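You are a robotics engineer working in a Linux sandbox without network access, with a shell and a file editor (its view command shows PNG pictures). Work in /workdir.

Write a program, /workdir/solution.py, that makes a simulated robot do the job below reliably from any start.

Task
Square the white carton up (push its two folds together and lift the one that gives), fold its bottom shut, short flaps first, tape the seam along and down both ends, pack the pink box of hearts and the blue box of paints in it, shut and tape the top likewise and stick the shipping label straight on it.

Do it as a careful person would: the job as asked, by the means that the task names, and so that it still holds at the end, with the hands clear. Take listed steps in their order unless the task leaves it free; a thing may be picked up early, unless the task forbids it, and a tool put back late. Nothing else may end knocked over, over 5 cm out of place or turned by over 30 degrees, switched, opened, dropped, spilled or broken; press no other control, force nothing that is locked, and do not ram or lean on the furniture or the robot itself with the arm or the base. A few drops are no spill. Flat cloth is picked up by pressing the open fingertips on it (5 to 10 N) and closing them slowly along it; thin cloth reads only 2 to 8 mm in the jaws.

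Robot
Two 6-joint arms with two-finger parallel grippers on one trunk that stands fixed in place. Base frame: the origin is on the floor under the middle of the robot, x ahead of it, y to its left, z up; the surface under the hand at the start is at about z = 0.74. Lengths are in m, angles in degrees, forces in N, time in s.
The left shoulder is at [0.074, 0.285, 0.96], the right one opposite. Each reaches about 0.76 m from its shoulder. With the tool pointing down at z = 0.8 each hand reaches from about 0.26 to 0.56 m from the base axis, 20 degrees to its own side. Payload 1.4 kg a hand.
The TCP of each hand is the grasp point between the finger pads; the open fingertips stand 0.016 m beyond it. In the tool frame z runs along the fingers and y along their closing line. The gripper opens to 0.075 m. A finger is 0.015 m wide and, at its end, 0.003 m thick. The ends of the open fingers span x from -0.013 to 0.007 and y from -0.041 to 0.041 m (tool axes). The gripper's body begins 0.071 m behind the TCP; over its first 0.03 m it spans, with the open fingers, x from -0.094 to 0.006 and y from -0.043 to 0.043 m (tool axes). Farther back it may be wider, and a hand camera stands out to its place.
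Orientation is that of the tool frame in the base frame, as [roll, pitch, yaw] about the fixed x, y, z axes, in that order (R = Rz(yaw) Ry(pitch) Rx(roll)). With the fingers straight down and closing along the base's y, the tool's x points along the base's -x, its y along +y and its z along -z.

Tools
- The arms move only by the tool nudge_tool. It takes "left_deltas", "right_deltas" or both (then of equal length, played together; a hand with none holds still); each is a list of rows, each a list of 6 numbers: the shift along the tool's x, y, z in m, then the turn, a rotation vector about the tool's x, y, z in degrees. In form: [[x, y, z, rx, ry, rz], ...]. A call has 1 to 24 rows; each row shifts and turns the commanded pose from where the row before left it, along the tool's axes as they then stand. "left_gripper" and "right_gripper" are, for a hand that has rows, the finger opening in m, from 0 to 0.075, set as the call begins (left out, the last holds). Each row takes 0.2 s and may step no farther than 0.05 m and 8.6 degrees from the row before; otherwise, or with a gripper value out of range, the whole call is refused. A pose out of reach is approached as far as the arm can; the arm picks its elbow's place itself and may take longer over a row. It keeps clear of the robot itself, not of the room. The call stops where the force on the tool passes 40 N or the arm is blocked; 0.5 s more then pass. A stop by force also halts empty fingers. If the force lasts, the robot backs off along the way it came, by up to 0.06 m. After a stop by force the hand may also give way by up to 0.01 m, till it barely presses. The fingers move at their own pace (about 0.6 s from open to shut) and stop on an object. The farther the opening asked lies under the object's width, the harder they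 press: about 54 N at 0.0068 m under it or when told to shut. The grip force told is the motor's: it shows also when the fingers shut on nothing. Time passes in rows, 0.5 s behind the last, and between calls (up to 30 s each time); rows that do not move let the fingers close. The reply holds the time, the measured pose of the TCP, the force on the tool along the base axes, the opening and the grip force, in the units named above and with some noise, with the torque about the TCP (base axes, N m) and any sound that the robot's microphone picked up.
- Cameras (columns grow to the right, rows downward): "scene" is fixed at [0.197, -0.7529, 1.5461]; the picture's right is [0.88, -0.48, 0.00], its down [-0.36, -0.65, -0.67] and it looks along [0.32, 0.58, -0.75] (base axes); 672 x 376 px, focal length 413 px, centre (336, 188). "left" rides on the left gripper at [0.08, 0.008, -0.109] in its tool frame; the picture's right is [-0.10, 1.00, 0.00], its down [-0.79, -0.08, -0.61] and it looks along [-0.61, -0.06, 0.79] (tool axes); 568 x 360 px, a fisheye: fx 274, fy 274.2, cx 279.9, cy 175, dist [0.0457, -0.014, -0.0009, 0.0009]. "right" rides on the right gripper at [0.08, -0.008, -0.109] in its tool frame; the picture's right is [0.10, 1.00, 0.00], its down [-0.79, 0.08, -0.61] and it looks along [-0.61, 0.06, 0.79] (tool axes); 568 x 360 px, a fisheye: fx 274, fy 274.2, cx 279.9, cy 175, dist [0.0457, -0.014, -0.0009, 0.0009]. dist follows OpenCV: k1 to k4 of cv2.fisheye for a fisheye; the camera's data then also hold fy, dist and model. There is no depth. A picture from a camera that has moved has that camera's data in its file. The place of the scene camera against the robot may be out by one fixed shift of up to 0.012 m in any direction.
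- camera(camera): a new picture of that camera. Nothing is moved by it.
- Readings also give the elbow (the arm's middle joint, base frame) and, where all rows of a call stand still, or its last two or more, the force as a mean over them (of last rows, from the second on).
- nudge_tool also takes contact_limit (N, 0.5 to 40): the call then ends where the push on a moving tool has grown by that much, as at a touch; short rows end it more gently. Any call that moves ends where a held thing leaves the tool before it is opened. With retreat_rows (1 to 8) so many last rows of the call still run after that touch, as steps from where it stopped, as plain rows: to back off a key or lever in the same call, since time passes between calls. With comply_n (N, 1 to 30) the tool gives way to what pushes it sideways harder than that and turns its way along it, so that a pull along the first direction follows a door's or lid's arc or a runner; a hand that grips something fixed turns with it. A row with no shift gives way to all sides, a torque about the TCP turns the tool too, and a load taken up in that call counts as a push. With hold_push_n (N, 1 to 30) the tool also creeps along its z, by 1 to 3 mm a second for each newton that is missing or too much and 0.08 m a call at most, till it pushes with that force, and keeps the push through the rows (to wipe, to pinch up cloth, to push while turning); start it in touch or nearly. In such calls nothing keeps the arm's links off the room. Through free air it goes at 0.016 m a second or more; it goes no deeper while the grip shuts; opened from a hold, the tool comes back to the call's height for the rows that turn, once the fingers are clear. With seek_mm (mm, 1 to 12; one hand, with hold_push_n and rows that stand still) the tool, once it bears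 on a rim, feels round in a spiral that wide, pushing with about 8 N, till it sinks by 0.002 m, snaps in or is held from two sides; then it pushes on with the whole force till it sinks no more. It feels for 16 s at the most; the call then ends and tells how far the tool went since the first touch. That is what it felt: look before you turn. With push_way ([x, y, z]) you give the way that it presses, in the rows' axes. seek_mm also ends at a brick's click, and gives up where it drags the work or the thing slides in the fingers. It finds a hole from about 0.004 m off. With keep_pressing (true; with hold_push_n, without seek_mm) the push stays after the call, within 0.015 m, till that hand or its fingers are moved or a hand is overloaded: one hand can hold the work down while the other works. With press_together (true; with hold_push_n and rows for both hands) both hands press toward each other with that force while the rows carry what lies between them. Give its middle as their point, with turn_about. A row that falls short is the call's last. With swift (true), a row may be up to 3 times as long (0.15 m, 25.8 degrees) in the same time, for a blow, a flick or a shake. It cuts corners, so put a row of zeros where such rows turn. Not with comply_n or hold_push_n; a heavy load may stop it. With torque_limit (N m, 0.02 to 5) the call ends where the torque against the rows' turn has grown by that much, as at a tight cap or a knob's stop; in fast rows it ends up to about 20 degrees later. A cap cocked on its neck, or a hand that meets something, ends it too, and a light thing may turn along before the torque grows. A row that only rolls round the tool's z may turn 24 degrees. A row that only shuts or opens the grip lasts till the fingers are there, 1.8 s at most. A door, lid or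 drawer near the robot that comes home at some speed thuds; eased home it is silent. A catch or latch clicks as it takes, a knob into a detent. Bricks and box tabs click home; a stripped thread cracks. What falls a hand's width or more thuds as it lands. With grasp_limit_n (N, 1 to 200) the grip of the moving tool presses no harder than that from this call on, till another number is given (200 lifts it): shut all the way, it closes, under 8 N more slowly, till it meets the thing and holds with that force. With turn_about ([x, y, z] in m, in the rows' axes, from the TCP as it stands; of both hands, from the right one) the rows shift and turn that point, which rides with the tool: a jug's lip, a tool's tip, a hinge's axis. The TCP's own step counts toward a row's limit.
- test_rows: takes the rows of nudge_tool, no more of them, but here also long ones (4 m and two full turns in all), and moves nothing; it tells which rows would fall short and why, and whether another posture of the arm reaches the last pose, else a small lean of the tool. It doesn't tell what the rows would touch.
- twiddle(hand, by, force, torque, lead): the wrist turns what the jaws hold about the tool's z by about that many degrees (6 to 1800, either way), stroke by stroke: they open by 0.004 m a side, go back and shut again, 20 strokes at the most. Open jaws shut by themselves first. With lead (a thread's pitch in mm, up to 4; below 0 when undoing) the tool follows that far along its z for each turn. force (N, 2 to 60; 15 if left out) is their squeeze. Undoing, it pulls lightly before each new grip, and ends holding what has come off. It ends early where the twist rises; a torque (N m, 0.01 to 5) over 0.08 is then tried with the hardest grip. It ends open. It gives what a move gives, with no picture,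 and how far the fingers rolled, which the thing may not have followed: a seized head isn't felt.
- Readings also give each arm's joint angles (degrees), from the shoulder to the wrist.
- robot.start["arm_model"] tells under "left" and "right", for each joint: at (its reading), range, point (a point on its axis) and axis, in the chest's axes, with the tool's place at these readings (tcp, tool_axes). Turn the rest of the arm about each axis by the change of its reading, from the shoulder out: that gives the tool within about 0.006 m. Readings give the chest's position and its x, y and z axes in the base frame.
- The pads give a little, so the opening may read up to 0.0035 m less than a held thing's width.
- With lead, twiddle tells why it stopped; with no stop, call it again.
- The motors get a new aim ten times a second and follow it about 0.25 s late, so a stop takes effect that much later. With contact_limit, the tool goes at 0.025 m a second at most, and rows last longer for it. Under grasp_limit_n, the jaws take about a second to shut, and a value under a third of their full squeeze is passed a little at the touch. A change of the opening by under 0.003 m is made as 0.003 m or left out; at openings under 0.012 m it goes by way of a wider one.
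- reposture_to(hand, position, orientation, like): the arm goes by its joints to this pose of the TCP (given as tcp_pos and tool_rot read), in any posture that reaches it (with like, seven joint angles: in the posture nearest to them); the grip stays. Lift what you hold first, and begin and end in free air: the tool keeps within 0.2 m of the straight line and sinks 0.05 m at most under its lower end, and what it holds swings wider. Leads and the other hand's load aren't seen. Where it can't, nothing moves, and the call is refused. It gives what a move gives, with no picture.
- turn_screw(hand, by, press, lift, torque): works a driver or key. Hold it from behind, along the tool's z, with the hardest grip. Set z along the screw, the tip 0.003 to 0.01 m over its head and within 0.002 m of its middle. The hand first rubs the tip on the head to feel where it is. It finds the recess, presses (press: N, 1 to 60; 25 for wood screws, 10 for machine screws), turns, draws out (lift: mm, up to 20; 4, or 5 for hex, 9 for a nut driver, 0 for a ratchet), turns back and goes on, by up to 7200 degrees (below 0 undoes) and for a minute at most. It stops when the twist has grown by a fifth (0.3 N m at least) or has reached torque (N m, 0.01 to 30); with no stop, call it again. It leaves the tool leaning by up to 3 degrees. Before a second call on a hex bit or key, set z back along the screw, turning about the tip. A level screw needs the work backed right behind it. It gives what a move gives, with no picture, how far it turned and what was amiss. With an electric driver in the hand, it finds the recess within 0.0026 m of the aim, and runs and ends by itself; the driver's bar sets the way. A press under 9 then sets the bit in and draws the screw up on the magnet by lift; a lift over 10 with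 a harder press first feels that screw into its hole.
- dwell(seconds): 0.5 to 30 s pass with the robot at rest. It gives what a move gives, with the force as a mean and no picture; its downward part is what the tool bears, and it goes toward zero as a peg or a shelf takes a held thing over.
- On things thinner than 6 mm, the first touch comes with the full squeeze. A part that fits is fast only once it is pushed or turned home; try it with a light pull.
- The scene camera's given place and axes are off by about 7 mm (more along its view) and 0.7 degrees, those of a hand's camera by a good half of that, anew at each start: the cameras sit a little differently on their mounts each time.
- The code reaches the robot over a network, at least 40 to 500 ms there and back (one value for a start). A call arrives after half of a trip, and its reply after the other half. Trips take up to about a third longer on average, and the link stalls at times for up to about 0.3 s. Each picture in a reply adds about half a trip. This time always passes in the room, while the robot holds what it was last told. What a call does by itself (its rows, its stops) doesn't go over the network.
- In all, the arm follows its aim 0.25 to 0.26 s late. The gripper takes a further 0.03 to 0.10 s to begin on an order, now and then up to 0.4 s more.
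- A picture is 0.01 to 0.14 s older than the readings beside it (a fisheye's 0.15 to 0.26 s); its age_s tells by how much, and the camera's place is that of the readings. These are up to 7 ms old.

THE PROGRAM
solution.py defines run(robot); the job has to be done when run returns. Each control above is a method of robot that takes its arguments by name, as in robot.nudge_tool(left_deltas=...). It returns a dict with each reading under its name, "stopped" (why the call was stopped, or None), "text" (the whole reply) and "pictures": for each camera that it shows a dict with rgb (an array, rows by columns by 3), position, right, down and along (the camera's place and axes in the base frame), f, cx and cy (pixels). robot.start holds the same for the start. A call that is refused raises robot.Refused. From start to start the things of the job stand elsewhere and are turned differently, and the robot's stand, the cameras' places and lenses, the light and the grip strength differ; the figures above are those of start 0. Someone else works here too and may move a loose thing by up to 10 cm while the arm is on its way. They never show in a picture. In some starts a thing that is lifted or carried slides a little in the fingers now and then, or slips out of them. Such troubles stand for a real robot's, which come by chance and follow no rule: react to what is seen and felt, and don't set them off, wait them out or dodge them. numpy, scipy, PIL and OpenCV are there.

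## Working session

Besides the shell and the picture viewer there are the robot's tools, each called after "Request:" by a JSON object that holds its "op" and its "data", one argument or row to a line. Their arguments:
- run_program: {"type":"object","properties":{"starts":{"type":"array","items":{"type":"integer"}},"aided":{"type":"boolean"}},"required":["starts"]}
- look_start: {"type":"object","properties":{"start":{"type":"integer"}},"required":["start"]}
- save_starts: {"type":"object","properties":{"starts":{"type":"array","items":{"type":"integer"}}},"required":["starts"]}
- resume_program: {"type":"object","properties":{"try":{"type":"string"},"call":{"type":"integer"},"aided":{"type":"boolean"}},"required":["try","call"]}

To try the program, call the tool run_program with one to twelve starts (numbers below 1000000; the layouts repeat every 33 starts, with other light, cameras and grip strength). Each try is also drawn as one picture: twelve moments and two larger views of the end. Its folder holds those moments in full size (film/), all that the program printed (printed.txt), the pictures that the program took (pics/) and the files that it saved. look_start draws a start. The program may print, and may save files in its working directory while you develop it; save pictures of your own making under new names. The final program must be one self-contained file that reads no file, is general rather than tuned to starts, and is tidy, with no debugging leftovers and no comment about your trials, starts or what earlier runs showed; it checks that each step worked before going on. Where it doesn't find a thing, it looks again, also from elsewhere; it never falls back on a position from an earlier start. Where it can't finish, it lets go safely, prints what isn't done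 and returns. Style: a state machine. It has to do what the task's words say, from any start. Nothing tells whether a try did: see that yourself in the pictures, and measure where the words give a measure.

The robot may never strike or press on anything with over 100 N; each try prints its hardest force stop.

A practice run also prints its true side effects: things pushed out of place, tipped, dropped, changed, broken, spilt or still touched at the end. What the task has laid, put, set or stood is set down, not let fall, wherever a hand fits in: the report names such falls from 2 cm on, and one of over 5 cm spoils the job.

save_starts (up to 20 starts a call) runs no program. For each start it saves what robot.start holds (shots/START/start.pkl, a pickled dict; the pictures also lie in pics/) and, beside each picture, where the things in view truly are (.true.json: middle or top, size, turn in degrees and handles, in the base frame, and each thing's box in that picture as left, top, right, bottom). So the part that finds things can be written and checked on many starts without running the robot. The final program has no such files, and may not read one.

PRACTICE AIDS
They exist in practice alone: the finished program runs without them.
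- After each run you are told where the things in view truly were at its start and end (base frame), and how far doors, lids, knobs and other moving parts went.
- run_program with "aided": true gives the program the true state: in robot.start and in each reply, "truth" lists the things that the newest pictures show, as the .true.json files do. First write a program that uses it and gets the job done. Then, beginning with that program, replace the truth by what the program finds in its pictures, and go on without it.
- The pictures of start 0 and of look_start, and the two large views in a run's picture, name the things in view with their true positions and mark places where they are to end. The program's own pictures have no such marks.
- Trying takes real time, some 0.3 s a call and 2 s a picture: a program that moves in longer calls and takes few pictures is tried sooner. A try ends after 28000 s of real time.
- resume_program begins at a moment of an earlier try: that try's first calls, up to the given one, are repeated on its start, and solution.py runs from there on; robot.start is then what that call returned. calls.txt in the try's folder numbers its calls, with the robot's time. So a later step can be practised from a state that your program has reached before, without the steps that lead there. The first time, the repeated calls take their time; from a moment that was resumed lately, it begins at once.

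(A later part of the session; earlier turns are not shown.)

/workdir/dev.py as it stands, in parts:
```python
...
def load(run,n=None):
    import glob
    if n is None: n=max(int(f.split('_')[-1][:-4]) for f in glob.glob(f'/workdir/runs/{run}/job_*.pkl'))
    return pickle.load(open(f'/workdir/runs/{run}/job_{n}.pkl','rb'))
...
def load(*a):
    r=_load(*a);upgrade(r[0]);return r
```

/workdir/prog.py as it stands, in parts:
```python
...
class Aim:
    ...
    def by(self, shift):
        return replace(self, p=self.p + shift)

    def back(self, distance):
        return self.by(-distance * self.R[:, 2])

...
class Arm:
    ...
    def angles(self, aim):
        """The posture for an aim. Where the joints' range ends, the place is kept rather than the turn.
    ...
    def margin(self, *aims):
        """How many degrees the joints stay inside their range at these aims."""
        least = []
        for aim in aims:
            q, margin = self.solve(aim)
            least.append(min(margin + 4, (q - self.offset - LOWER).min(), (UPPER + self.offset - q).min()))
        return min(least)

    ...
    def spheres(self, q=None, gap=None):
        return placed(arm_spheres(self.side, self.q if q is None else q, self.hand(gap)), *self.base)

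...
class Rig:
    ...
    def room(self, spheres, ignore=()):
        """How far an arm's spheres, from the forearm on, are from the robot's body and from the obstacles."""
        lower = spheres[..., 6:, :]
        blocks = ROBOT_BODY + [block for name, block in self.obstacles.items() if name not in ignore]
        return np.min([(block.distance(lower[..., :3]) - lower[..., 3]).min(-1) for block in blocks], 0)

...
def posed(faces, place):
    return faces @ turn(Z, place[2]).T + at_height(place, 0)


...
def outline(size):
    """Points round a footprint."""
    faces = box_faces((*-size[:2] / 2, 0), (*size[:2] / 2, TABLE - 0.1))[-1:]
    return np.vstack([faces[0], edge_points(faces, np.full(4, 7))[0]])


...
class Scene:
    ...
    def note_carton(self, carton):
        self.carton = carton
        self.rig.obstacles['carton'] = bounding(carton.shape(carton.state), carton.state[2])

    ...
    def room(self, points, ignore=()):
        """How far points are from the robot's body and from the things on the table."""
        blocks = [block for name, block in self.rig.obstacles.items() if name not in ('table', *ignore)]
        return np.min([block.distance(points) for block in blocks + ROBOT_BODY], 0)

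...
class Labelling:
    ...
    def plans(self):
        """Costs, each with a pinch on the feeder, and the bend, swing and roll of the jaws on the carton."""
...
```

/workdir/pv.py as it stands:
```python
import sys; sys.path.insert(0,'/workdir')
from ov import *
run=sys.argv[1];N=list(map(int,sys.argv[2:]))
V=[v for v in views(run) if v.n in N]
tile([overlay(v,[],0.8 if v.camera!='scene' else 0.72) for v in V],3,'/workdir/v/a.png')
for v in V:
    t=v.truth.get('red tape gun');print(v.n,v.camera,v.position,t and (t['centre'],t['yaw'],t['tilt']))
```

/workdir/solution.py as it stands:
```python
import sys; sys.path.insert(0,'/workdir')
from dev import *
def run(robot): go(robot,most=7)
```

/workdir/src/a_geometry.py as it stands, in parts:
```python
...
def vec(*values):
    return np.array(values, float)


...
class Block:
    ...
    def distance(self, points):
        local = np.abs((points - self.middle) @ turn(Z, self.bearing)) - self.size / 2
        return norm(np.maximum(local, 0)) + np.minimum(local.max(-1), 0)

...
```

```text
truly, at the start (base frame, m): white carton middle [0.515, -0.11, 0.742], turned -90.0 degrees; pink box of hearts middle [0.469, 0.082, 0.76], turned 75.0 degrees; white carton inside top [0.47, -0.11, 0.813], turned -90.0 degrees; blue box of paints middle [0.464, 0.224, 0.757], turned -33.0 degrees; shipping label middle [0.714, 0.042, 0.815], turned -97.0 degrees; white carton left bottom flap middle [0.432, -0.08, 0.748], turned to 0.0 degrees (shut 90.0, open 0.0); white carton front bottom flap middle [0.429, -0.11, 0.742], turned to 0.0 degrees (shut 90.0, open 0.0); white carton back bottom flap middle [0.429, -0.25, 0.751], turned to 0.0 degrees (shut 90.0, open 0.0); white carton right bottom flap middle [0.433, -0.28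, 0.744], turned to -0.0 degrees (shut 90.0, open 0.0); white carton left wall middle [0.515, -0.08, 0.748], turned to 2.0 degrees (shut 90.0, open 0.0); white carton back wall middle [0.515, -0.25, 0.751], turned to 178.0 degrees (shut 90.0, open 0.0); white carton right wall middle [0.515, -0.28, 0.744], turned to 2.0 degrees (shut 90.0, open 0.0); white carton left top flap middle [0.597, -0.08, 0.748], turned to 0.0 degrees (shut 90.0, open 0.0); white carton front top flap middle [0.601, -0.11, 0.742], turned to 0.0 degrees (shut 90.0, open 0.0)
truly, at the end (base frame, m): white carton middle [0.514, -0.096, 0.792], turned -92.0 degrees; shipping label middle [0.415, -0.092, 0.845], turned 178.0 degrees; white carton right top flap middle [0.439, -0.159, 0.839], turned to 89.8 degrees (shut 90.0, open 0.0); white carton right wall middle [0.438, -0.194, 0.792], turned to 89.8 degrees (shut 90.0, open 0.0); white carton back top flap middle [0.406, -0.091, 0.843], turned to 90.1 degrees (shut 90.0, open 0.0); white carton front top flap middle [0.478, -0.094, 0.843], turned to 90.1 degrees (shut 90.0, open 0.0); white carton back wall middle [0.37, -0.09, 0.792], turned to 90.2 degrees (shut 90.0, open 0.0); red tape gun middle [0.62, -0.467, 0.769], turned 8.0 degrees
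truly, parts that move: white carton left bottom flap turns from 90 (shut) to 0 (open) degrees: 0 at the start, 0 to 121.2 on the way, 89.7 at the end; white carton front bottom flap turns from 90 (shut) to 0 (open) degrees: 0 at the start, 0 to 90.3 on the way, 90 at the end; white carton back bottom flap turns from 90 (shut) to 0 (open) degrees: 0 at the start, -0.5 to 90.3 on the way, 90 at the end; white carton right bottom flap turns from 90 (shut) to 0 (open) degrees: -0 at the start, -0.3 to 120.9 on the way, 89.7 at the end; white carton left wall turns from 90 (shut) to 0 (open) degrees: 2 at the start, 2 to 135 on the way, 89.8 at the end; white carton back wall turns from 90 (shut) to 0 (open) degrees: 178 at the start, 45 to 178 on the way, 90.2 at the end; white carton right wall turns from 90 (shut) to 0 (open) degrees: 2 at the start, 2 to 135 on the way, 89.8 at the end; white carton left top flap turns from 90 (shut) to 0 (open) degrees: 0 at the start, -1.5 to 102.8 on the way, 89.8 at the end
Tape at the bottom, on the right wall, the seam and the left wall: [0.062 0.199 0.059] m
Tape at the top, on the right wall, the seam and the left wall: [0.08  0.199 0.08 ] m
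The label is turned by 0 degrees and lies 0.003 m from its goal.
The job is done.

start 155: the program ran to its end; ended at 1370 s after 658 calls; force stops 0; side effects: none; picture: runs/124_start155/film.png
truly, at the start (base frame, m): white carton middle [0.438, -0.3, 0.742], turned -63.0 degrees; pink box of hearts middle [0.38, -0.03, 0.76], turned 106.0 degrees; white carton inside top [0.399, -0.321, 0.813], turned -63.0 degrees; blue box of paints middle [0.452, 0.182, 0.757], turned -158.0 degrees; shipping label middle [0.68, -0.022, 0.815], turned -62.0 degrees; white carton left bottom flap middle [0.351, -0.312, 0.748], turned to 0.0 degrees (shut 90.0, open 0.0); white carton left wall middle [0.424, -0.274, 0.748], turned to 2.0 degrees (shut 90.0, open 0.0); white carton front bottom flap middle [0.362, -0.34, 0.742], turned to 0.0 degrees (shut 90.0, open 0.0); white carton left top flap middle [0.498, -0.236, 0.748], turned to 0.0 degrees (shut 90.0, open 0.0); white carton front top flap middle [0.515, -0.261, 0.742], turned to 0.0 degrees (shut 90.0, open 0.0); white carton back bottom flap middle [0.426, -0.464, 0.751], turned to 0.0 degrees (shut 90.0, open 0.0); white carton back wall middle [0.503, -0.425, 0.751], turned to 178.0 degrees (shut 90.0, open 0.0); white carton back top flap middle [0.579, -0.385, 0.751], turned to 0.0 degrees (shut 90.0, open 0.0)
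truly, at the end (base frame, m): white carton middle [0.433, -0.148, 0.792], turned -88.0 degrees; shipping label middle [0.332, -0.151, 0.845], turned -180.0 degrees; white carton right top flap middle [0.362, -0.217, 0.839], turned to 89.7 degrees (shut 90.0, open 0.0); white carton right wall middle [0.363, -0.252, 0.792], turned to 89.3 degrees (shut 90.0, open 0.0); white carton back top flap middle [0.325, -0.152, 0.843], turned to 90.1 degrees (shut 90.0, open 0.0); white carton front top flap middle [0.397, -0.149, 0.843], turned to 90.0 degrees (shut 90.0, open 0.0); white carton back wall middle [0.289, -0.153, 0.792], turned to 90.7 degrees (shut 90.0, open 0.0); red tape gun middle [0.525, -0.655, 0.769], turned 14.0 degrees
truly, parts that move: white carton left bottom flap turns from 90 (shut) to 0 (open) degrees: 0 at the start, 0 to 114.2 on the way, 89.7 at the end; white carton left wall turns from 90 (shut) to 0 (open) degrees: 2 at the start, 2 to 135 on the way, 89.3 at the end; white carton front bottom flap turns from 90 (shut) to 0 (open) degrees: 0 at the start, -4.4 to 90.3 on the way, 90 at the end; white carton left top flap turns from 90 (shut) to 0 (open) degrees: 0 at the start, -1.2 to 102.8 on the way, 89.7 at the end; white carton front top flap turns from 90 (shut) to 0 (open) degrees: 0 at the start, -0.8 to 90.3 on the way, 90 at the end; white carton back bottom flap turns from 90 (shut) to 0 (open) degrees: 0 at the start, -1.5 to 90.3 on the way, 90 at the end; white carton back wall turns from 90 (shut) to 0 (open) degrees: 178 at the start, 45 to 178 on the way, 90.7 at the end; white carton back top flap turns from 90 (shut) to 0 (open) degrees: 0 at the start, 0 to 90.3 on the way, 90.1 at the end
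Tape at the bottom, on the right wall, the seam and the left wall: [0.059 0.199 0.058] m
Tape at the top, on the right wall, the seam and the left wall: [0.08  0.199 0.08 ] m
The label is turned by 0 degrees and lies 0.003 m from its goal.
The job is done.

start 159: the program ran to its end; ended at 1560 s after 642 calls; force stops 0; side effects: none; picture: runs/124_start159/film.png
truly, at the start (base frame, m): white carton middle [0.36, -0.219, 0.742], turned -16.0 degrees; pink box of hearts middle [0.299, 0.035, 0.76], turned 25.0 degrees; white carton inside top [0.348, -0.262, 0.813], turned -16.0 degrees; blue box of paints middle [0.331, 0.193, 0.757], turned 0.0 degrees; shipping label middle [0.583, 0.055, 0.815], turned -103.0 degrees; white carton left wall middle [0.331, -0.211, 0.748], turned to 2.0 degrees (shut 90.0, open 0.0); white carton left bottom flap middle [0.308, -0.29, 0.748], turned to 0.0 degrees (shut 90.0, open 0.0); white carton front bottom flap middle [0.336, -0.302, 0.742], turned to 0.0 degrees (shut 90.0, open 0.0); white carton left top flap middle [0.354, -0.132, 0.748], turned to 0.0 degrees (shut 90.0, open 0.0); white carton front top flap middle [0.384, -0.136, 0.742], turned to 0.0 degrees (shut 90.0, open 0.0); white carton back wall middle [0.495, -0.258, 0.751], turned to 178.0 degrees (shut 90.0, open 0.0); white carton back bottom flap middle [0.471, -0.341, 0.751], turned to 0.0 degrees (shut 90.0, open 0.0); white carton back top flap middle [0.518, -0.175, 0.751], turned to 0.0 degrees (shut 90.0, open 0.0); white carton right bottom flap middle [0.501, -0.345, 0.744], turned to -0.0 degrees (shut 90.0, open 0.0); red tape gun middle [0.407, -0.492, 0.769], turned -13.0 degrees; label feeder middle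 [0.615, 0.048, 0.777], turned -103.0 degrees
truly, at the end (base frame, m): white carton middle [0.508, -0.086, 0.792], turned -87.0 degrees; shipping label middle [0.405, -0.087, 0.845], turned -178.0 degrees; white carton right top flap middle [0.439, -0.155, 0.839], turned to 89.8 degrees (shut 90.0, open 0.0); white carton right wall middle [0.44, -0.191, 0.792], turned to 89.9 degrees (shut 90.0, open 0.0); red tape gun middle [0.409, -0.497, 0.769], turned -13.0 degrees; white carton back top flap middle [0.4, -0.091, 0.843], turned to 90.1 degrees (shut 90.0, open 0.0); white carton back wall middle [0.364, -0.092, 0.792], turned to 90.1 degrees (shut 90.0, open 0.0); white carton front top flap middle [0.472, -0.087, 0.843], turned to 90.0 degrees (shut 90.0, open 0.0); white carton left top flap middle [0.433, -0.023, 0.839], turned to 89.8 degrees (shut 90.0, open 0.0); white carton left wall middle [0.431, 0.013, 0.792], turned to 89.9 degrees (shut 90.0, open 0.0); carton leaflet middle [0.748, -0.257, 0.873], turned -91.0 degrees; label feeder middle [0.615, 0.048, 0.777], turned -103.0 degrees
truly, parts that move: white carton left wall turns from 90 (shut) to 0 (open) degrees: 2 at the start, 2 to 135.1 on the way, 89.9 at the end; white carton left bottom flap turns from 90 (shut) to 0 (open) degrees: 0 at the start, 0 to 111.7 on the way, 89.7 at the end; white carton front bottom flap turns from 90 (shut) to 0 (open) degrees: 0 at the start, -2.4 to 90.3 on the way, 90.1 at the end; white carton left top flap turns from 90 (shut) to 0 (open) degrees: 0 at the start, 0 to 102.8 on the way, 89.8 at the end; white carton front top flap turns from 90 (shut) to 0 (open) degrees: 0 at the start, -0.9 to 90.3 on the way, 90 at the end; white carton back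 wall turns from 90 (shut) to 0 (open) degrees: 178 at the start, 45 to 178 on the way, 90.1 at the end; white carton back bottom flap turns from 90 (shut) to 0 (open) degrees: 0 at the start, -2.1 to 90.3 on the way, 90 at the end; white carton back top flap turns from 90 (shut) to 0 (open) degrees: 0 at the start, -0.2 to 90.3 on the way, 90.1 at the end
Tape at the bottom, on the right wall, the seam and the left wall: [0.058 0.199 0.058] m
Tape at the top, on the right wall, the seam and the left wall: [0.08  0.199 0.08 ] m
The label is turned by -1 degrees and lies 0.003 m from its goal.
The job is done.
```

```bash
cd /workdir; grep -v "fit " runs/124_start134/log.txt | sed -n '/== .* peel_label/,$p' | cut -c1-210
```

```text
== #577 1103s peel_label
#579 1118s shift/tumble:2346 l e[-1 -1 0] 1d F[0 1 0] R3 g0 r e[1 -1 0] 0d F[0 1 0] R4 g0 |526 -79 792 y-86 t90 L607 -2 815 y-60 t0 z[0.814, 0.816]
#580 1119s shift/tumble:2347 l e[0 0 0] 1d F[0 0 1] R3 g0 r e[2 0 -2] 1d F[-1 -1 1] R4 g0 |526 -79 792 y-86 t90 L607 -2 815 y-60 t0 z[0.814, 0.816]
#581 1120s shift/tumble:2347 l e[1 -1 2] 1d F[-1 1 0] R1 g0 r e[0 -1 1] 0d F[0 0 0] R4 g0 |526 -79 792 y-86 t90 L607 -2 815 y-60 t0 z[0.814, 0.816]
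#582 1122s shift/tumble:2349 l e[-4 1 1] 1d F[0 -3 0] R7 g0 r e[-5 -1 -1] 2d F[1 5 -1] R7 g0 |525 -76 792 y-87 t90 L607 -2 815 y-60 t0 z[0.814, 0.816]
#583 1123s shift/tumble:2349 l e[-3 0 1] 1d F[0 -7 1] R11 g0 r e[-6 0 -3] 2d F[0 8 0] R7 g0 |526 -77 792 y-87 t90 L607 -2 815 y-60 t0 z[0.814, 0.816]
#584 1124s shift/tumble:2354 l e[-3 1 -12] 2d F[0 -7 2] R8 g0 r e[-2 1 -8] 0d F[-2 6 2] R7 g0 |528 -75 796 y-86 t90 L607 -2 815 y-60 t0 z[0.814, 0.816]
#585 1126s shift/tumble:2356 l e[-4 2 -13] 2d F[0 -7 2] R9 g0 r e[-4 1 -5] 1d F[-1 7 1] R6 g0 |477 -142 798 y-88 t90 L607 -2 815 y-60 t0 z[0.814, 0.816]
#586 1128s shift/tumble:2358 l e[-5 2 -10] 2d F[0 -6 2] R7 g0 r e[3 1 0] 1d F[-1 6 2] R6 g0 |479 -141 799 y-86 t90 L607 -2 815 y-60 t0 z[0.814, 0.816]
#587 1129s shift/tumble:2358 l e[-4 -1 8] 2d F[1 -7 -1] R12 g0 r e[-1 -2 4] 2d F[0 10 -1] R9 g0 |478 -144 792 y-87 t90 L607 -2 815 y-60 t0 z[0.814, 0.816]
#588 1130s shift/tumble:2359 l e[-2 -1 -7] 1d F[0 1 1] R4 g0 r e[4 -1 -3] 1d F[-1 0 1] R5 g0 |478 -144 792 y-87 t90 L607 -2 815 y-60 t0 z[0.814, 0.816]
#589 1132s shift/tumble:2360 l e[-1 -1 -2] 1d F[0 0 0] R3 g0 r e[0 0 -5] 1d F[-1 0 0] R4 g0 |478 -144 792 y-87 t90 L607 -2 815 y-60 t0 z[0.814, 0.816]
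#590 pic scene measure/pictures:1640
#591 pic left measure/pictures:1640
#592 pic right measure/pictures:1640
== #592 1132s peel_label
#593 1139s peel_label/peel:2784 r e[-2 0 -2] 0d F[0 0 0] R3 g0 |478 -144 792 y-87 t90 L607 -2 815 y-60 t0 z[0.814, 0.816]
#594 1143s hover/look_again:1644 l e[0 -1 2] 0d F[0 0 0] R6 g75 |478 -144 792 y-87 t90 L607 -2 815 y-60 t0 z[0.814, 0.816]
#595 pic left hover/look_again:1645
#596 1148s hover/look_again:1644 l e[1 -2 -4] 1d F[0 0 2] R2 g75 |478 -144 792 y-87 t90 L607 -2 815 y-60 t0 z[0.814, 0.816]
#597 pic left hover/look_again:1645
#599 1156s approach/hover:2779 l e[-3 -5 -2] 2d F[1 1 1] R7 g30 |493 -166 792 y-92 t90 L607 -2 815 y-60 t0 z[0.814, 0.816]
#600 pic scene find/pictures:1640
#601 pic left find/pictures:1640
#602 pic right find/pictures:1640
#603 1158s peel_label/peel:2787 l e[-3 -7 2] 1d F[2 0 0] R5 g30 |513 -170 792 y-95 t90 L607 -2 815 y-60 t0 z[0.814, 0.816]
#604 1160s peel_label/peel:2787 l e[-2 -6 2] 1d F[2 1 -1] R3 g30 |513 -170 792 y-95 t90 L607 -2 815 y-60 t0 z[0.814, 0.816]
#605 1161s peel_label/peel:2788 l e[1 -3 9] 2d F[2 1 -1] R6 g30 |537 -172 792 y-102 t90 L607 -2 815 y-60 t0 z[0.814, 0.816]
#606 1162s peel_label/peel:2788 l e[1 -3 8] 2d F[2 1 -2] R5 g30 |537 -172 792 y-102 t90 L607 -2 815 y-60 t0 z[0.814, 0.816]
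#607 1163s peel_label/peel:2789 l e[0 -4 8] 2d F[3 1 -2] R5 g0 |536 -172 792 y-102 t90 L608 -2 822 y-60 t6 z[0.815, 0.829]
#608 1165s peel_label/peel:2793 l e[2 1 0] 1d F[1 1 -2] R3 g0 |536 -172 792 y-102 t90 L606 2 822 y-59 t7 z[0.815, 0.829]
#609 1166s peel_label/peel:2793 l e[1 11 -12] 2d F[1 0 -1] R4 g0 |536 -172 792 y-102 t90 L600 12 823 y-58 t9 z[0.815, 0.832]
#610 1168s peel_label/peel:2793 l e[2 11 -17] 4d F[0 0 0] R3 g0 q[44 52 101 -37 143 113] c[44 51 102 -37 144 112] T[2 -1 -2] |536 -172 792 y-102 t90 L590 8 834 y-58 t23 z[0.815, 0.853]
#611 1170s peel_label/peel:2793 l e[4 12 -18] 4d F[0 0 0] R3 g0 q[45 46 102 -31 144 113] c[46 44 103 -31 145 113] T[2 -1 -2] |536 -172 792 y-102 t90 L582 3 871 y-58 t26 z[0.849, 0.892]
#612 pic left peel_label/on_feeder:2808
== #612 1170s lay_label
#613 1178s lay_label/lay:2831 l e[-1 -1 -1] 1d F[-1 2 -1] R5 g0 |536 -172 792 y-102 t90 L389 -157 916 y-177 t35 z[0.889, 0.943]
#614 1182s lay_label/lay:2831 r e[-5 0 -4] 1d F[0 0 2] R1 g0 |536 -172 792 y-102 t90 L389 -157 916 y-177 t35 z[0.889, 0.943]
#615 1184s lay_label/lay:2833 l e[-1 -1 0] 1d F[1 0 0] R1 g0 |536 -172 792 y-102 t90 L390 -158 888 y-177 t33 z[0.862, 0.914]
#616 1185s lay_label/lay:2833 l e[1 0 1] 0d F[1 -1 1] R2 g0 |536 -172 792 y-102 t90 L391 -157 887 y-177 t36 z[0.859, 0.914]
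#617 1187s lay_label/lay:2835 l e[0 -2 2] 0d F[0 1 0] R2 g0 |536 -172 792 y-102 t90 L392 -158 871 y-177 t33 z[0.845, 0.896]
#618 1188s lay_label/lay:2835 l e[0 1 1] 0d F[0 1 0] R2 g0 |536 -172 792 y-102 t90 L391 -154 860 y-177 t17 z[0.845, 0.875]
#619 1190s lay_label/lay:2835 l e[-2 -1 5] 1d F[0 0 0] R2 g0 |535 -173 793 y-102 t90 L389 -152 852 y-177 t3 z[0.844, 0.859]
#620 1192s lay/dab:2824 r e[-1 0 0] 0d F[0 0 0] R3 g36 |535 -173 793 y-102 t90 L389 -152 852 y-178 t3 z[0.844, 0.859]
#621 1194s lay/dab:2825 r e[-1 -1 1] 0d F[1 0 -7] R12 g36 G43/31/56/45 |535 -173 793 y-102 t90 L389 -152 852 y-178 t0 z[0.844, 0.859]
#622 1195s lay_label/lay:2839 r e[0 0 -3] 0d F[0 0 2] R3 g36 |535 -173 793 y-102 t90 L389 -152 852 y-178 t0 z[0.844, 0.859]
#623 1197s lay/dab:2824 r e[-1 0 -2] 0d F[0 0 1] R2 g36 G24/24/38/38 |535 -173 793 y-102 t90 L389 -152 852 y-178 t0 z[0.844, 0.859]
#624 1199s lay/dab:2825 r e[-1 -1 2] 0d F[1 0 -6] R12 g36 G22/14/35/27 |535 -173 793 y-102 t90 L389 -152 852 y-178 t0 z[0.844, 0.859]
#625 1200s lay_label/lay:2841 l e[-1 -2 4] 2d F[0 1 -2] R3 g12 G13/5/14/6 |535 -173 792 y-102 t90 L389 -152 851 y-178 t0 z[0.844, 0.858]
#626 1202s lay_label/lay:2842 l e[-3 2 -9] 1d F[0 0 0] R2 g12 G34/27/25/19 |535 -173 793 y-102 t90 L389 -151 848 y-178 t7 z[0.844, 0.852]
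#627 1204s lay_label/lay:2843 l e[1 2 -9] 1d F[-1 1 0] R2 g12 G51/41/41/33 |535 -173 793 y-102 t90 L389 -151 848 y-178 t7 z[0.844, 0.852]
#628 1205s lay_label/lay:2844 r e[1 1 -1] 0d F[0 0 1] R1 g36 |535 -173 792 y-102 t90 L389 -151 845 y-178 t0 z[0.844, 0.846]
#629 1209s lay_label/lay:2845 l e[5 -2 2] 0d F[0 0 0] R3 g12 |535 -173 792 y-102 t90 L389 -151 845 y-178 t0 z[0.844, 0.846]
== #629 1209s smooth_label
#630 1210s smooth/dab:2824 r e[1 -1 1] 0d F[0 0 0] R3 g36 |535 -173 792 y-102 t90 L389 -151 845 y-178 t0 z[0.844, 0.846]
#631 1213s smooth/dab:2825 r e[-1 -1 2] 1d F[1 0 -7] R12 g36 |535 -173 793 y-102 t90 L389 -150 845 y-178 t0 z[0.844, 0.846]
#632 1214s smooth_label/smooth:2849 r e[-2 -1 -3] 1d F[0 0 2] R1 g36 |536 -173 792 y-102 t90 L389 -151 845 y-178 t0 z[0.844, 0.846]
#633 1215s smooth/dab:2824 r e[-3 -1 -1] 0d F[0 0 0] R3 g36 |536 -173 792 y-102 t90 L389 -151 845 y-178 t0 z[0.844, 0.846]
#634 1217s smooth/dab:2825 r e[0 -1 2] 0d F[0 0 -6] R8 g36 |535 -173 793 y-102 t90 L389 -151 845 y-178 t0 z[0.844, 0.846]
#635 1219s smooth_label/smooth:2849 r e[2 2 -1] 0d F[0 0 1] R2 g36 |536 -173 792 y-102 t90 L389 -151 845 y-178 t0 z[0.844, 0.846]
#636 1220s smooth/dab:2824 r e[0 2 1] 0d F[0 0 0] R3 g36 |536 -173 792 y-102 t90 L389 -151 845 y-178 t0 z[0.844, 0.846]
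#637 1222s smooth/dab:2825 r e[-1 -3 0] 1d F[0 0 -6] R7 g36 |535 -173 793 y-102 t90 L389 -149 851 y-178 t1 z[0.838, 0.865]
#638 1224s smooth_label/smooth:2849 r e[0 2 0] 0d F[0 0 0] R2 g36 |536 -173 792 y-102 t90 L389 -151 845 y-178 t0 z[0.845, 0.845]
#639 1225s smooth/dab:2824 r e[1 -2 0] 0d F[0 0 1] R4 g36 |536 -173 792 y-102 t90 L389 -151 845 y-178 t0 z[0.845, 0.845]
#640 1228s smooth/dab:2825 r e[-1 1 2] 0d F[1 0 -7] R11 g36 |535 -173 793 y-102 t90 L389 -151 845 y-178 t0 z[0.844, 0.845]
#641 1229s smooth_label/smooth:2849 r e[1 -1 -1] 1d F[0 0 1] R2 g36 |536 -173 792 y-102 t90 L389 -151 845 y-178 t0 z[0.845, 0.845]
#642 1230s smooth/dab:2824 r e[-2 1 0] 0d F[0 0 0] R3 g36 |536 -173 792 y-102 t90 L389 -151 845 y-178 t0 z[0.845, 0.845]
#643 1232s smooth/dab:2825 r e[-2 -2 2] 0d F[1 0 -7] R8 g36 |536 -173 792 y-102 t90 L389 -151 845 y-178 t0 z[0.844, 0.846]
#644 1234s smooth_label/smooth:2849 r e[1 1 -1] 0d F[0 0 1] R1 g36 |536 -173 792 y-102 t90 L389 -151 845 y-178 t0 z[0.845, 0.845]
#645 1235s smooth_label/smooth:2850 r e[-1 0 0] 0d F[0 0 0] R2 g36 |536 -173 792 y-102 t90 L389 -151 845 y-178 t0 z[0.845, 0.845]
== #645 1235s check_label
#646 1238s on_carton/look_again:1644 r e[0 -2 -1] 1d F[-1 0 2] R2 g75 |536 -173 792 y-102 t90 L389 -151 845 y-178 t0 z[0.845, 0.845]
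#647 pic right on_carton/look_again:1645
== #647 1238s put_gun_back
#648 1244s hover/hover:1813 r e[-2 -4 1] 1d F[1 1 -2] R3 g60 BW=90 Bt=90 Ft=90 Lt=90 Rt=90 |536 -173 792 y-102 t90
#649 pic scene find/pictures:1640
#650 pic right find/pictures:1640
#651 1246s hover/hover:1813 r e[-1 2 -4] 0d F[-1 0 1] R3 g60 BW=90 Bb=90 Bt=90 Ft=90 Lt=90 Rt=90 |536 -173 792 y-102 t90
#652 pic scene find/pictures:1640
#653 pic right find/pictures:1640
#654 1248s hover/hover:1813 r e[-3 2 -8] 1d F[0 0 1] R4 g60 BW=90 Bb=90 Bt=90 Ft=90 Lt=90 Rt=90 |536 -173 792 y-102 t90
#655 pic scene find/pictures:1640
#656 pic right find/pictures:1640
#658 1257s find/look_again:1644 r e[-2 0 -1] 1d F[0 0 0] R2 g75 BW=90 Bb=90 Bt=90 Ft=90 Lt=90 Rt=90 |536 -173 792 y-102 t90
#659 pic right find/look_again:1645
#661 1265s hover/hover:1813 r e[-1 0 1] 0d F[0 0 1] R4 g60 BW=90 Rb=90 Bt=90 Ft=90 Lt=90 Rt=90 |536 -173 792 y-102 t90
#662 pic scene find/pictures:1640
#663 pic right find/pictures:1640
#664 1267s seize/go:1792 r e[-1 2 -1] 0d F[0 0 0] R2 g60 BW=90 Bb=90 Bt=90 Ft=90 Lt=90 Rt=90 |536 -173 792 y-102 t90
#665 1268s seize/go:1792 r e[-1 0 -1] 0d F[0 0 0] R1 g60 BW=90 Bb=90 Bt=90 Ft=90 Lt=90 Rt=90 |536 -173 792 y-102 t90
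#666 1270s seize/go:1792 r e[0 0 0] 0d F[0 0 0] R2 g60 BW=90 Bb=90 Bt=90 Ft=90 Lt=90 Rt=90 |536 -173 792 y-102 t90
#667 1271s pick/seize:1820 r e[0 -1 0] 0d F[0 0 0] R1 g22 BW=90 Bb=90 Bt=90 Ft=90 Lt=90 Rt=90 |536 -173 792 y-102 t90
#668 1272s seize/go:1792 r e[-2 3 -3] 1d F[0 -1 2] R5 g22 H[-37 15 40][26 -2 -30] BW=90 Bb=90 Bt=90 Ft=90 Lt=90 Rt=90 |536 -173 792 y-102 t90
#669 1279s move_to/put:1837 r e[6 -3 11] 2d F[0 0 -2] R9 g22 H[-38 20 40][25 3 -30] Rt=90 |536 -173 792 y-102 t90
#670 1280s let_go/go:1792 r e[-2 1 -3] 1d F[1 0 0] R3 g22 H[-38 21 40][25 4 -29] Rt=90 |536 -173 792 y-102 t90
#671 1282s let_go/go:1792 r e[0 1 -1] 0d F[1 -1 0] R5 g22 L53/5 H[-36 20 40][27 4 -29] Rt=90 |536 -173 792 y-102 t90
#672 1283s let_go/go:1792 r e[3 -3 11] 1d F[1 0 -2] R4 g22 H[-38 21 40][24 5 -30] Rt=90 |536 -173 792 y-102 t90
#673 1284s let_go/go:1792 r e[-1 -4 0] 1d F[0 0 0] R4 g22 Rt=90 |536 -173 792 y-102 t90
#674 1285s put/let_go:1834 r e[-2 -4 -2] 1d F[0 0 0] R1 g60 Rt=90 |536 -173 792 y-102 t90
#675 1287s put/go:1792 r e[2 -2 1] 1d F[0 0 0] R5 g60 Rt=90 |536 -173 792 y-102 t90
#676 pic scene find/pictures:1640
#677 pic right find/pictures:1640
#678 1291s find/look_again:1644 r e[-2 1 -7] 1d F[-1 0 2] R3 g75 BW=90 Bt=90 Ft=90 Lt=90 Rt=90 |536 -173 792 y-102 t90
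#679 pic right find/look_again:1645
== #679 1291s put_gun_back
== #679 1291s finish
#680 1294s finish/draw_back:616 l e[0 -2 0] 0d F[0 0 0] R4 g12 r e[-1 -1 -1] 0d F[0 0 0] R1 g75 BW=90 Bt=90 Ft=90 Lt=90 Rt=90 |536 -173 792 y-102 t90
#681 1297s finish:3071 l e[1 -1 2] 0d F[0 0 -1] R1 g75 r e[-2 1 -2] 1d F[0 0 0] R3 g75 BW=90 Bt=90 Ft=90 Lt=90 Rt=90 |536 -173 792 y-102 t90
```

View /workdir/runs/124_start134/film.png

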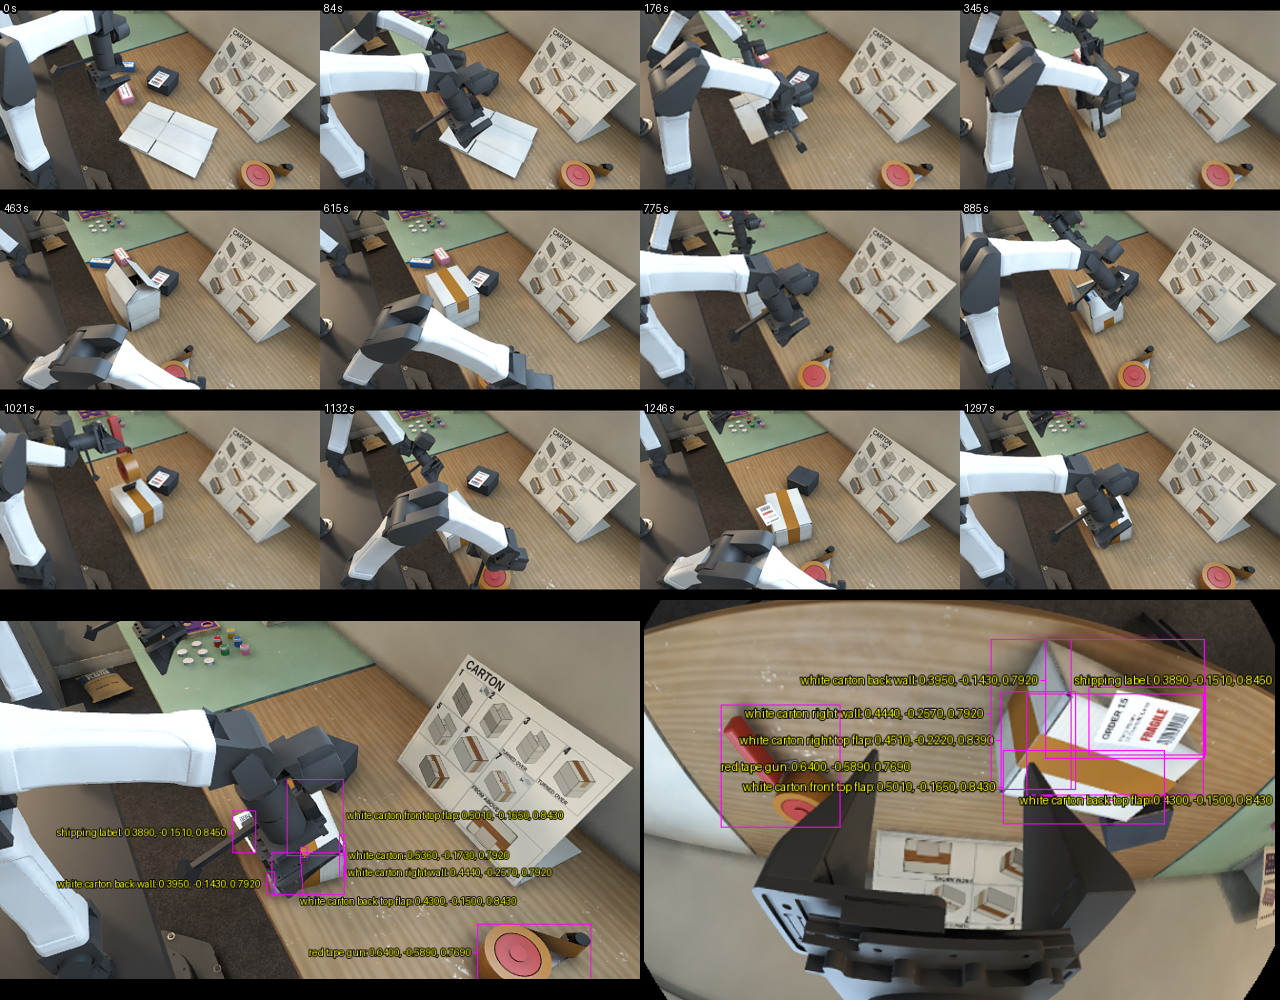

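```bash
cd /workdir; cat src/k_label.py
```

```text
# ---------------------------------------------------------------- the label

BITE = 0.017  # how far the fingertips reach over the label's free end
LABEL_ACROSS = -0.028
STRAIGHT = 8


def label_pinch(place, z, bend, swing, roll):
    """Flat jaws on the label's near end, bent down toward its far end and swung round in their own plane."""
    tip = at_height(place, z) - (LABEL[0] / 2 - BITE + 0.01 * abs(sin(swing))) * heading(place[2])
    return Aim(tip, turn(Z, place[2]) @ turn(Y, bend) @ turn(Z, swing) @ tool(0, 90, roll))


def patch(place, z, size):
    """A level grid of points, 1 mm apart, along and across a place."""
    along, across = np.meshgrid(*(np.arange(-side / 2, side / 2, 0.001) for side in size[:2]))
    return posed(np.dstack([along, across, np.full_like(along, z)]), place)


def shades(views, points):
    """The brightness at the points; those that no picture shows count as blank paper."""
    shade, weight = fused(views, lambda view: np.float32(view.rgb[..., 1]), points)
    return cv2.GaussianBlur(np.float32(np.where(weight > 0, shade, np.percentile(shade, 85))), (0, 0), 1.2)


class Labelling:
    """The left hand peels the label off and lays it on the carton; the right hand presses it down."""

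    def __init__(self, scene):
        self.scene, self.rig = scene, scene.rig
        self.left, self.right = self.rig.left, self.rig.right
        self.hold = self.print = None
        self.laid = False

    def goal(self):
        carton = self.scene.carton
        return at_height(carton.at(0, LABEL_ACROSS), carton.state[2])

    def cost(self, aim, ignore):
        return self.scene.aim_cost(self.left, [aim, aim.back(0.04)], 0.03, [ignore])

    def plans(self):
        """Costs, each with a pinch on the feeder, and the bend, swing and roll of the jaws on the carton."""
        for swing, roll in product(range(-40, 41, 10), (90, -90)):
            taking = [(self.cost(aim, 'label') + bend / 15, aim) for bend in range(15, 61, 5)
                      for aim in [label_pinch(self.scene.places['label'], LABEL_HEIGHT, bend, swing, roll)]]
            laying = [(self.cost(label_pinch(self.goal(), self.scene.carton.rim[2], bend, swing, roll), 'carton')
                       + bend / 15, bend) for bend in range(25, 51, 5)]
            (cost, pinch), (more, bend) = min(taking, key=lambda pair: pair[0]), min(laying)
            yield cost + more + abs(swing) / 30, pinch, (bend, swing, roll)

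    def better_place(self):
        """Where the carton is to go if it stands in the hand's way to the label, or None."""
        carton, nearest, costs = self.scene.carton, max(self.scene.front + 0.06, 0.36), {}
        for place in [None, *product((nearest, nearest + 0.04), (-0.11, -0.15), (-88, -100))]:
            self.scene.note_carton(replace(carton, state=np.r_[place, carton.state[3:]]) if place else carton)
            costs[place] = min(plan[0] for plan in self.plans()) + (1.5 - 10 * place[1] if place else 0)
        self.scene.note_carton(carton)
        return min(costs, key=costs.get)

    def hover(self):
        """Looks at the label from two sides, and takes the open jaws in front of it."""
        scene, views = self.scene, []
        for _ in range(2):
            views = scene.look_again(self.left, at_height(scene.places['label'], LABEL_HEIGHT), views)
        self.print = shades(views, patch(scene.find('label', [self.left], views), LABEL_HEIGHT, LABEL - 0.008))
        pinch, self.hold = cheapest(self.plans(), 'the label is out of reach')
        self.rig.travel(left=pinch.back(0.045), jaws={'left': 0.03})
        return pinch

    def peel(self):
        rig = self.rig
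        rig.travel(right=rest('right'))
        pinch, place = self.scene.approach('label', self.hover, 0.02, [self.left])
        self.scene.note('label', place)
        rig.move(left=pinch.back(0.025), times=2)
        rig.move(left=pinch, times=2, step=0.01)
        rig.grip(left=0)
        self.left.load = Load('label', 0, TIP, beads(TIP, TIP + 0.07 * Z, 0.02, 3))
        way = heading(place[2])
        for up, back in ((0.01, 0.004), (0.025, 0.01), (0.05, 0.02), (0.09, 0.03)):
            rig.move(left=pinch.by(up * Z - back * way), gain=0, step=0.008)

    def print_near(self, place, z, views, least=0.5):
        """How far the label's print is turned and shifted from a place, or None if it does not show there."""
        matches = []
        for angle in range(-30, 31):
            match = cv2.matchTemplate(shades(views, patch(place + angle * Z, z, LABEL + 0.05)), self.print,
                                      cv2.TM_CCOEFF_NORMED)
            _, score, _, corner = cv2.minMaxLoc(match)
            matches.append((score, angle, 0.001 * norm(corner - vec(*match.shape[::-1]) / 2)))
        return max(matches)[1:] if max(matches)[0] > least else None

    def on_feeder(self):
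        """Whether the print still shows on the feeder, to the left hand from where it is or from above."""
        place = self.scene.places['label']
        views = [self.rig.look('left')] if self.left.load else \
            self.scene.look_again(self.left, at_height(place, LABEL_HEIGHT), [], -Z)
        return self.print_near(place, LABEL_HEIGHT, views, 0.65) is not None

    def on_carton(self):
        z, views = self.scene.carton.rim[2], []
        points = patch(self.goal(), z, LABEL + 0.02)
        for _ in range(3):
            views = self.scene.look_again(self.right, points.mean((0, 1)), views, -Z)
            if np.any([view.shows(points) for view in views], 0).mean() > 0.9:
                break
        return self.print_near(self.goal(), z, views)

    def dab(self, along):
        carton = self.scene.carton
        aim = self.right.eased(Aim(carton.at(along, LABEL_ACROSS), tool(carton.state[2] + 180, 8)))
        self.rig.move(right=aim.by(0.012 * Z), jaws={'right': 0.036})
        self.rig.move(right=[aim.pushing(-Z), aim.pushing(-6 * Z)], gain=0, step=0.005)
        return aim

    def lay(self):
        rig, carton = self.rig, self.scene.carton
        aim, u = label_pinch(self.goal(), carton.rim[2] + 0.006, *self.hold), carton.u
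        rig.travel(aim.by(0.09 * Z + 0.012 * u),
                   Aim(carton.at(0.09, LABEL_ACROSS, 0.05), tool(carton.state[2] + 180, 15)))
        rig.move(left=aim.by(0.06 * Z + 0.012 * u), times=2)
        for up, ahead in ((0.04, 0.01), (0.02, 0.004), (0, 0)):
            rig.move(left=aim.by(up * Z + ahead * u), step=0.006)
        for along in (0.035, 0.01):
            press = self.dab(along)
            if along > 0.02:
                rig.move(right=press.by(0.015 * Z), gain=0)
        self.left.load, self.laid = None, True
        rig.move(left=aim.by(0.005 * Z), jaws={'left': 0.012}, gain=0, still=4)
        rig.move(left=aim.by(0.005 * Z).back(0.025), gain=0, step=0.006)
        rig.move(left=aim.by(0.02 * Z).back(0.07), gain=0)
        rig.move(right=press.by(0.015 * Z), gain=0)
        rig.travel(left=rest('left'))

    def smooth(self):
        for along in (-0.005, -0.022, -0.039, 0.022, 0.039):
            self.rig.move(right=self.dab(along).by(0.015 * Z), gain=0)
        self.rig.move(right=self.right.aim.by(0.04 * Z), free=True)
```

```bash
cd /workdir; cat > t74.py <<'E'
from dev import *
job,st,T=load('124_start134',592);L=job.labelling;sc=job.scene;a=job.left
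print(sc.carton.state,sc.front,sc.places['label'],{k:(b.__dict__) for k,b in job.rig.obstacles.items() if k in('carton',)})
for cost,pinch,hold in sorted(L.plans(),key=lambda p:p[0])[:5]:
    o=[]
    for aim in (pinch.back(0.045),pinch,pinch.by(0.05*Z)):
        sp=a.spheres(a.angles(aim),0.03);d=job.rig.obstacles['carton'].distance(sp[:,:3])-sp[:,3];k=d.argmin();o.append((round(d[k]*1e3),int(k),sp[k].round(3).tolist()))
    print(round(cost,2),hold,pinch.R[:,2],round(a.margin(pinch)),o)
carton=sc.carton
for place in product((0.36,0.40,0.44,0.48),(-0.11,-0.15,-0.19,-0.23),(-76,-88,-100,-112)):
    sc.note_carton(replace(carton,state=np.r_[place,carton.state[3:]]))
    best=min(L.plans(),key=lambda p:p[0]);sp=a.spheres(np.array([a.angles(x) for x in (best[1],best[1].back(0.045))]),0.03)
    print(place,round(best[0],1),best[2],round((job.rig.obstacles['carton'].distance(sp[...,:3])-sp[...,3]).min()*1e3),round(sc.room(posed(outline(vec(0.21,0.15)),vec(*place)),['carton']).min()*1e3))
E
time python3 t74.py; sed -n 227,245p src/a_geometry.py
```

```text
[  0.403  -0.152 -88.179  90.344  90.076  89.575  86.666  90.211] 0.3400000000000002 [ 0.603 -0.006 29.648] {'carton': {'middle': array([ 0.403, -0.152,  0.794]), 'size': array([0.208, 0.147, 0.107]), 'bearing': np.float64(-88.17880385476765)}}
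8.99 (25, -20, -90) [ 0.958  0.152 -0.243] 6 [(-17, 26, [0.434, -0.048, 0.813, 0.015]), (-16, 31, [0.459, -0.133, 0.856, 0.024]), (-7, 26, [0.477, -0.042, 0.852, 0.015])]
inf (25, -40, 90) [ 0.746 -0.315 -0.587] 56 [(22, 66, [0.487, -0.017, 0.861, 0.013]), (13, 70, [0.475, -0.04, 0.88, 0.021]), (44, 23, [0.478, -0.012, 0.895, 0.015])]
inf (25, -40, -90) [ 0.921 -0.215 -0.324] 4 [(22, 37, [0.467, -0.011, 0.828, 0.013]), (12, 31, [0.434, -0.083, 0.883, 0.024]), (21, 26, [0.473, -0.013, 0.861, 0.015])]
inf (25, -30, 90) [ 0.731 -0.159 -0.663] 39 [(17, 66, [0.491, -0.031, 0.866, 0.013]), (7, 23, [0.481, -0.025, 0.852, 0.015]), (44, 23, [0.481, -0.025, 0.902, 0.015])]
inf (25, -30, -90) [ 0.955 -0.032 -0.296] 5 [(5, 37, [0.466, -0.028, 0.824, 0.013]), (-1, 31, [0.444, -0.109, 0.87, 0.024]), (6, 26, [0.474, -0.027, 0.858, 0.015])]
(0.36, -0.11, -76) 5.4 (25, -10, 90) 13 109
(0.36, -0.11, -88) 11.3 (25, -30, -90) -29 96
(0.36, -0.11, -100) 14.2 (25, -20, -90) -43 88
(0.36, -0.11, -112) inf (25, -40, 90) 13 87
(0.36, -0.15, -76) 4.2 (25, -10, 90) 9 70
(0.36, -0.15, -88) 6.0 (25, -30, -90) 2 57
(0.36, -0.15, -100) 7.0 (25, -20, -90) -7 52
(0.36, -0.15, -112) inf (25, -40, 90) 8 66
(0.36, -0.19, -76) 3.7 (25, -10, 90) 8 32
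(0.36, -0.19, -88) 5.9 (25, -30, -90) 3 18
(0.36, -0.19, -100) 7.2 (25, -20, -90) -7 28
(0.36, -0.19, -112) inf (25, -40, 90) 10 44
(0.36, -0.23, -76) 3.7 (25, -10, 90) 15 -5
(0.36, -0.23, -88) 4.4 (25, -10, 90) 4 -6
(0.36, -0.23, -100) 8.2 (25, -20, -90) -9 6
(0.36, -0.23, -112) inf (25, -40, 90) 41 23
(0.4, -0.11, -76) 8.1 (25, -10, 90) -4 87
(0.4, -0.11, -88) 13.6 (25, -30, -90) -36 67
(0.4, -0.11, -100) inf (25, -40, 90) -1 56
(0.4, -0.11, -112) inf (25, -40, 90) 2 52
(0.4, -0.15, -76) 5.5 (25, -40, -90) 11 60
(0.4, -0.15, -88) 7.2 (25, -30, -90) -1 55
(0.4, -0.15, -100) inf (25, -40, 90) 8 43
(0.4, -0.15, -112) inf (25, -40, 90) 12 37
(0.4, -0.19, -76) 5.4 (25, -20, 90) 12 22
(0.4, -0.19, -88) 8.9 (25, -20, -90) -16 15
(0.4, -0.19, -100) inf (25, -40, 90) 15 4
(0.4, -0.19, -112) inf (25, -40, 90) 11 10
(0.4, -0.23, -76) 5.0 (25, -20, 90) 19 -9
(0.4, -0.23, -88) 8.9 (25, -20, -90) -16 -13
(0.4, -0.23, -100) inf (25, -40, 90) 32 -28
(0.4, -0.23, -112) inf (25, -40, 90) 26 -11
(0.44, -0.11, -76) 13.7 (25, -30, -90) -41 48
(0.44, -0.11, -88) 15.9 (25, -20, -90) -49 31
(0.44, -0.11, -100) inf (25, -40, 90) -22 22
(0.44, -0.11, -112) inf (25, -40, 90) -10 18
(0.44, -0.15, -76) 8.0 (25, -30, -90) -8 51
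(0.44, -0.15, -88) 9.1 (25, -20, -90) -17 51
(0.44, -0.15, -100) inf (25, -40, 90) 8 41
(0.44, -0.15, -112) inf (25, -40, 90) 7 37
(0.44, -0.19, -76) 6.6 (25, -30, -90) -1 11
(0.44, -0.19, -88) 8.9 (25, -20, -90) -16 14
(0.44, -0.19, -100) inf (25, -40, 90) 12 12
(0.44, -0.19, -112) inf (25, -40, 90) 11 4
(0.44, -0.23, -76) 6.0 (25, -20, 90) 17 -13
(0.44, -0.23, -88) 9.7 (25, -20, -90) -16 -12
(0.44, -0.23, -100) inf (25, -40, 90) 25 -18
(0.44, -0.23, -112) inf (25, -40, 90) 13 -29
(0.48, -0.11, -76) 14.6 (25, -30, -90) -42 11
(0.48, -0.11, -88) inf (25, -40, 90) -24 -4
(0.48, -0.11, -100) inf (25, -40, 90) -27 -13
(0.48, -0.11, -112) inf (25, -40, 90) -21 -17
(0.48, -0.15, -76) 8.2 (25, -30, -90) -7 31
(0.48, -0.15, -88) inf (25, -40, 90) -8 16
(0.48, -0.15, -100) inf (25, -40, 90) 3 7
(0.48, -0.15, -112) inf (25, -40, 90) 5 3
(0.48, -0.19, -76) 8.9 (25, -20, -90) -16 4
(0.48, -0.19, -88) inf (25, -40, 90) 10 13
(0.48, -0.19, -100) inf (25, -40, 90) 9 20
(0.48, -0.19, -112) inf (25, -40, 90) 7 18
(0.48, -0.23, -76) 8.7 (25, -10, 90) -9 -20
(0.48, -0.23, -88) inf (25, -40, 90) 25 -15
(0.48, -0.23, -100) inf (25, -40, 90) 18 -13
(0.48, -0.23, -112) inf (25, -40, 90) 5 -16
def arm_spheres(side, q, hand):
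    """Spheres that cover an arm, with those of the hand given in the tool frame."""
    points, axes, p, R = linkage(side, q)
    _, base, elbow, knuckle, wrist, _ = np.moveaxis(points, -2, 0)
    back, fore = side * axes[..., 4, :], unit(knuckle - elbow)
    up = np.cross(fore, axes[..., 2, :])
    housing, sideways = elbow + 0.03 * fore + 0.052 * up, 0.022 * axes[..., 2, :]
    links = [(base, elbow, 0.04, 6), (elbow - sideways, housing - sideways, 0.043, 2),
             (elbow + sideways, housing + sideways, 0.043, 2),
             (elbow + 0.055 * fore + 0.072 * up, knuckle + 0.012 * up, 0.055, 6),
             (knuckle + 0.03 * back, wrist + 0.065 * back, 0.037, 3), (wrist, wrist, 0.037, 1)]
    parts = []
    for start, end, radius, count in links:
        middles = np.linspace(start, end, count, axis=-2)
        parts.append(np.concatenate([middles, np.full_like(middles[..., :1], radius)], -1))
    return np.concatenate(parts + [placed(hand, p, R)], -2)


def sphere_gap(a, b):
real	0m9.459s
user	0m9.515s
sys	0m0.076s
```

```bash
cd /workdir; python3 pv.py 124_start134 600 601 602 | cut -c1-100; for r in runs/124_* runs/116_*; do echo $r $(grep -v "fit " $r/log.txt | sed -n '/== .* peel_label/,/== .* put_gun/p' | grep -v shift/ | grep -o "|[0-9]* -*[0-9]* [0-9]* y-*[0-9]*" | awk 'NR==1{f=$0}{l=$0}END{print f" -> "l}'); done
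```

```text
600 scene [ 0.231 -0.689  1.509] ([0.419, -0.468, 0.769], 58.0, 0)
601 left [ 0.414 -0.138  0.857] ([0.419, -0.468, 0.769], 58.0, 0)
602 right [ 0.241 -0.345  1.053] ([0.419, -0.468, 0.769], 58.0, 0)
runs/124_start132 |466 -94 792 y-90 -> |466 -93 792 y-90
runs/124_start134 |478 -144 792 y-87 -> |536 -173 792 y-102
runs/124_start136 |522 -74 792 y-85 -> |522 -73 792 y-85
runs/124_start137 |525 -80 792 y-88 -> |525 -79 792 y-88
runs/124_start138 |476 -93 792 y-90 -> |476 -92 792 y-90
runs/124_start143 |509 -81 792 y-86 -> |509 -81 792 y-86
runs/124_start149 |524 -68 792 y-85 -> |524 -68 792 y-85
runs/124_start152 |514 -96 792 y-92 -> |514 -96 792 y-92
runs/124_start154 |532 -69 792 y-86 -> |533 -69 792 y-86
runs/124_start155 |433 -148 792 y-88 -> |433 -148 792 y-88
runs/124_start158 |519 -83 792 y-87 -> |518 -83 792 y-87
runs/124_start159 |508 -86 792 y-87 -> |508 -86 792 y-87
runs/116_start100 |516 -75 792 y-85 -> |516 -74 792 y-85
runs/116_start101 |482 -145 792 y-87 -> |482 -145 792 y-87
runs/116_start102 |521 -69 792 y-84 -> |521 -68 792 y-84
runs/116_start103 |531 -90 792 y-91 -> |532 -91 792 y-91
runs/116_start104 ->
runs/116_start105 |470 -107 792 y-90 -> |470 -107 792 y-89
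runs/116_start106 |517 -75 792 y-87 -> |518 -75 792 y-87
runs/116_start119 |510 -98 792 y-87 -> |510 -98 792 y-87
runs/116_start120 |514 -77 792 y-86 -> |514 -77 792 y-86
runs/116_start121 ->
runs/116_start127 |519 -69 792 y-83 -> |520 -69 792 y-84
runs/116_start99 |470 -96 792 y-90 -> |471 -96 792 y-90
```

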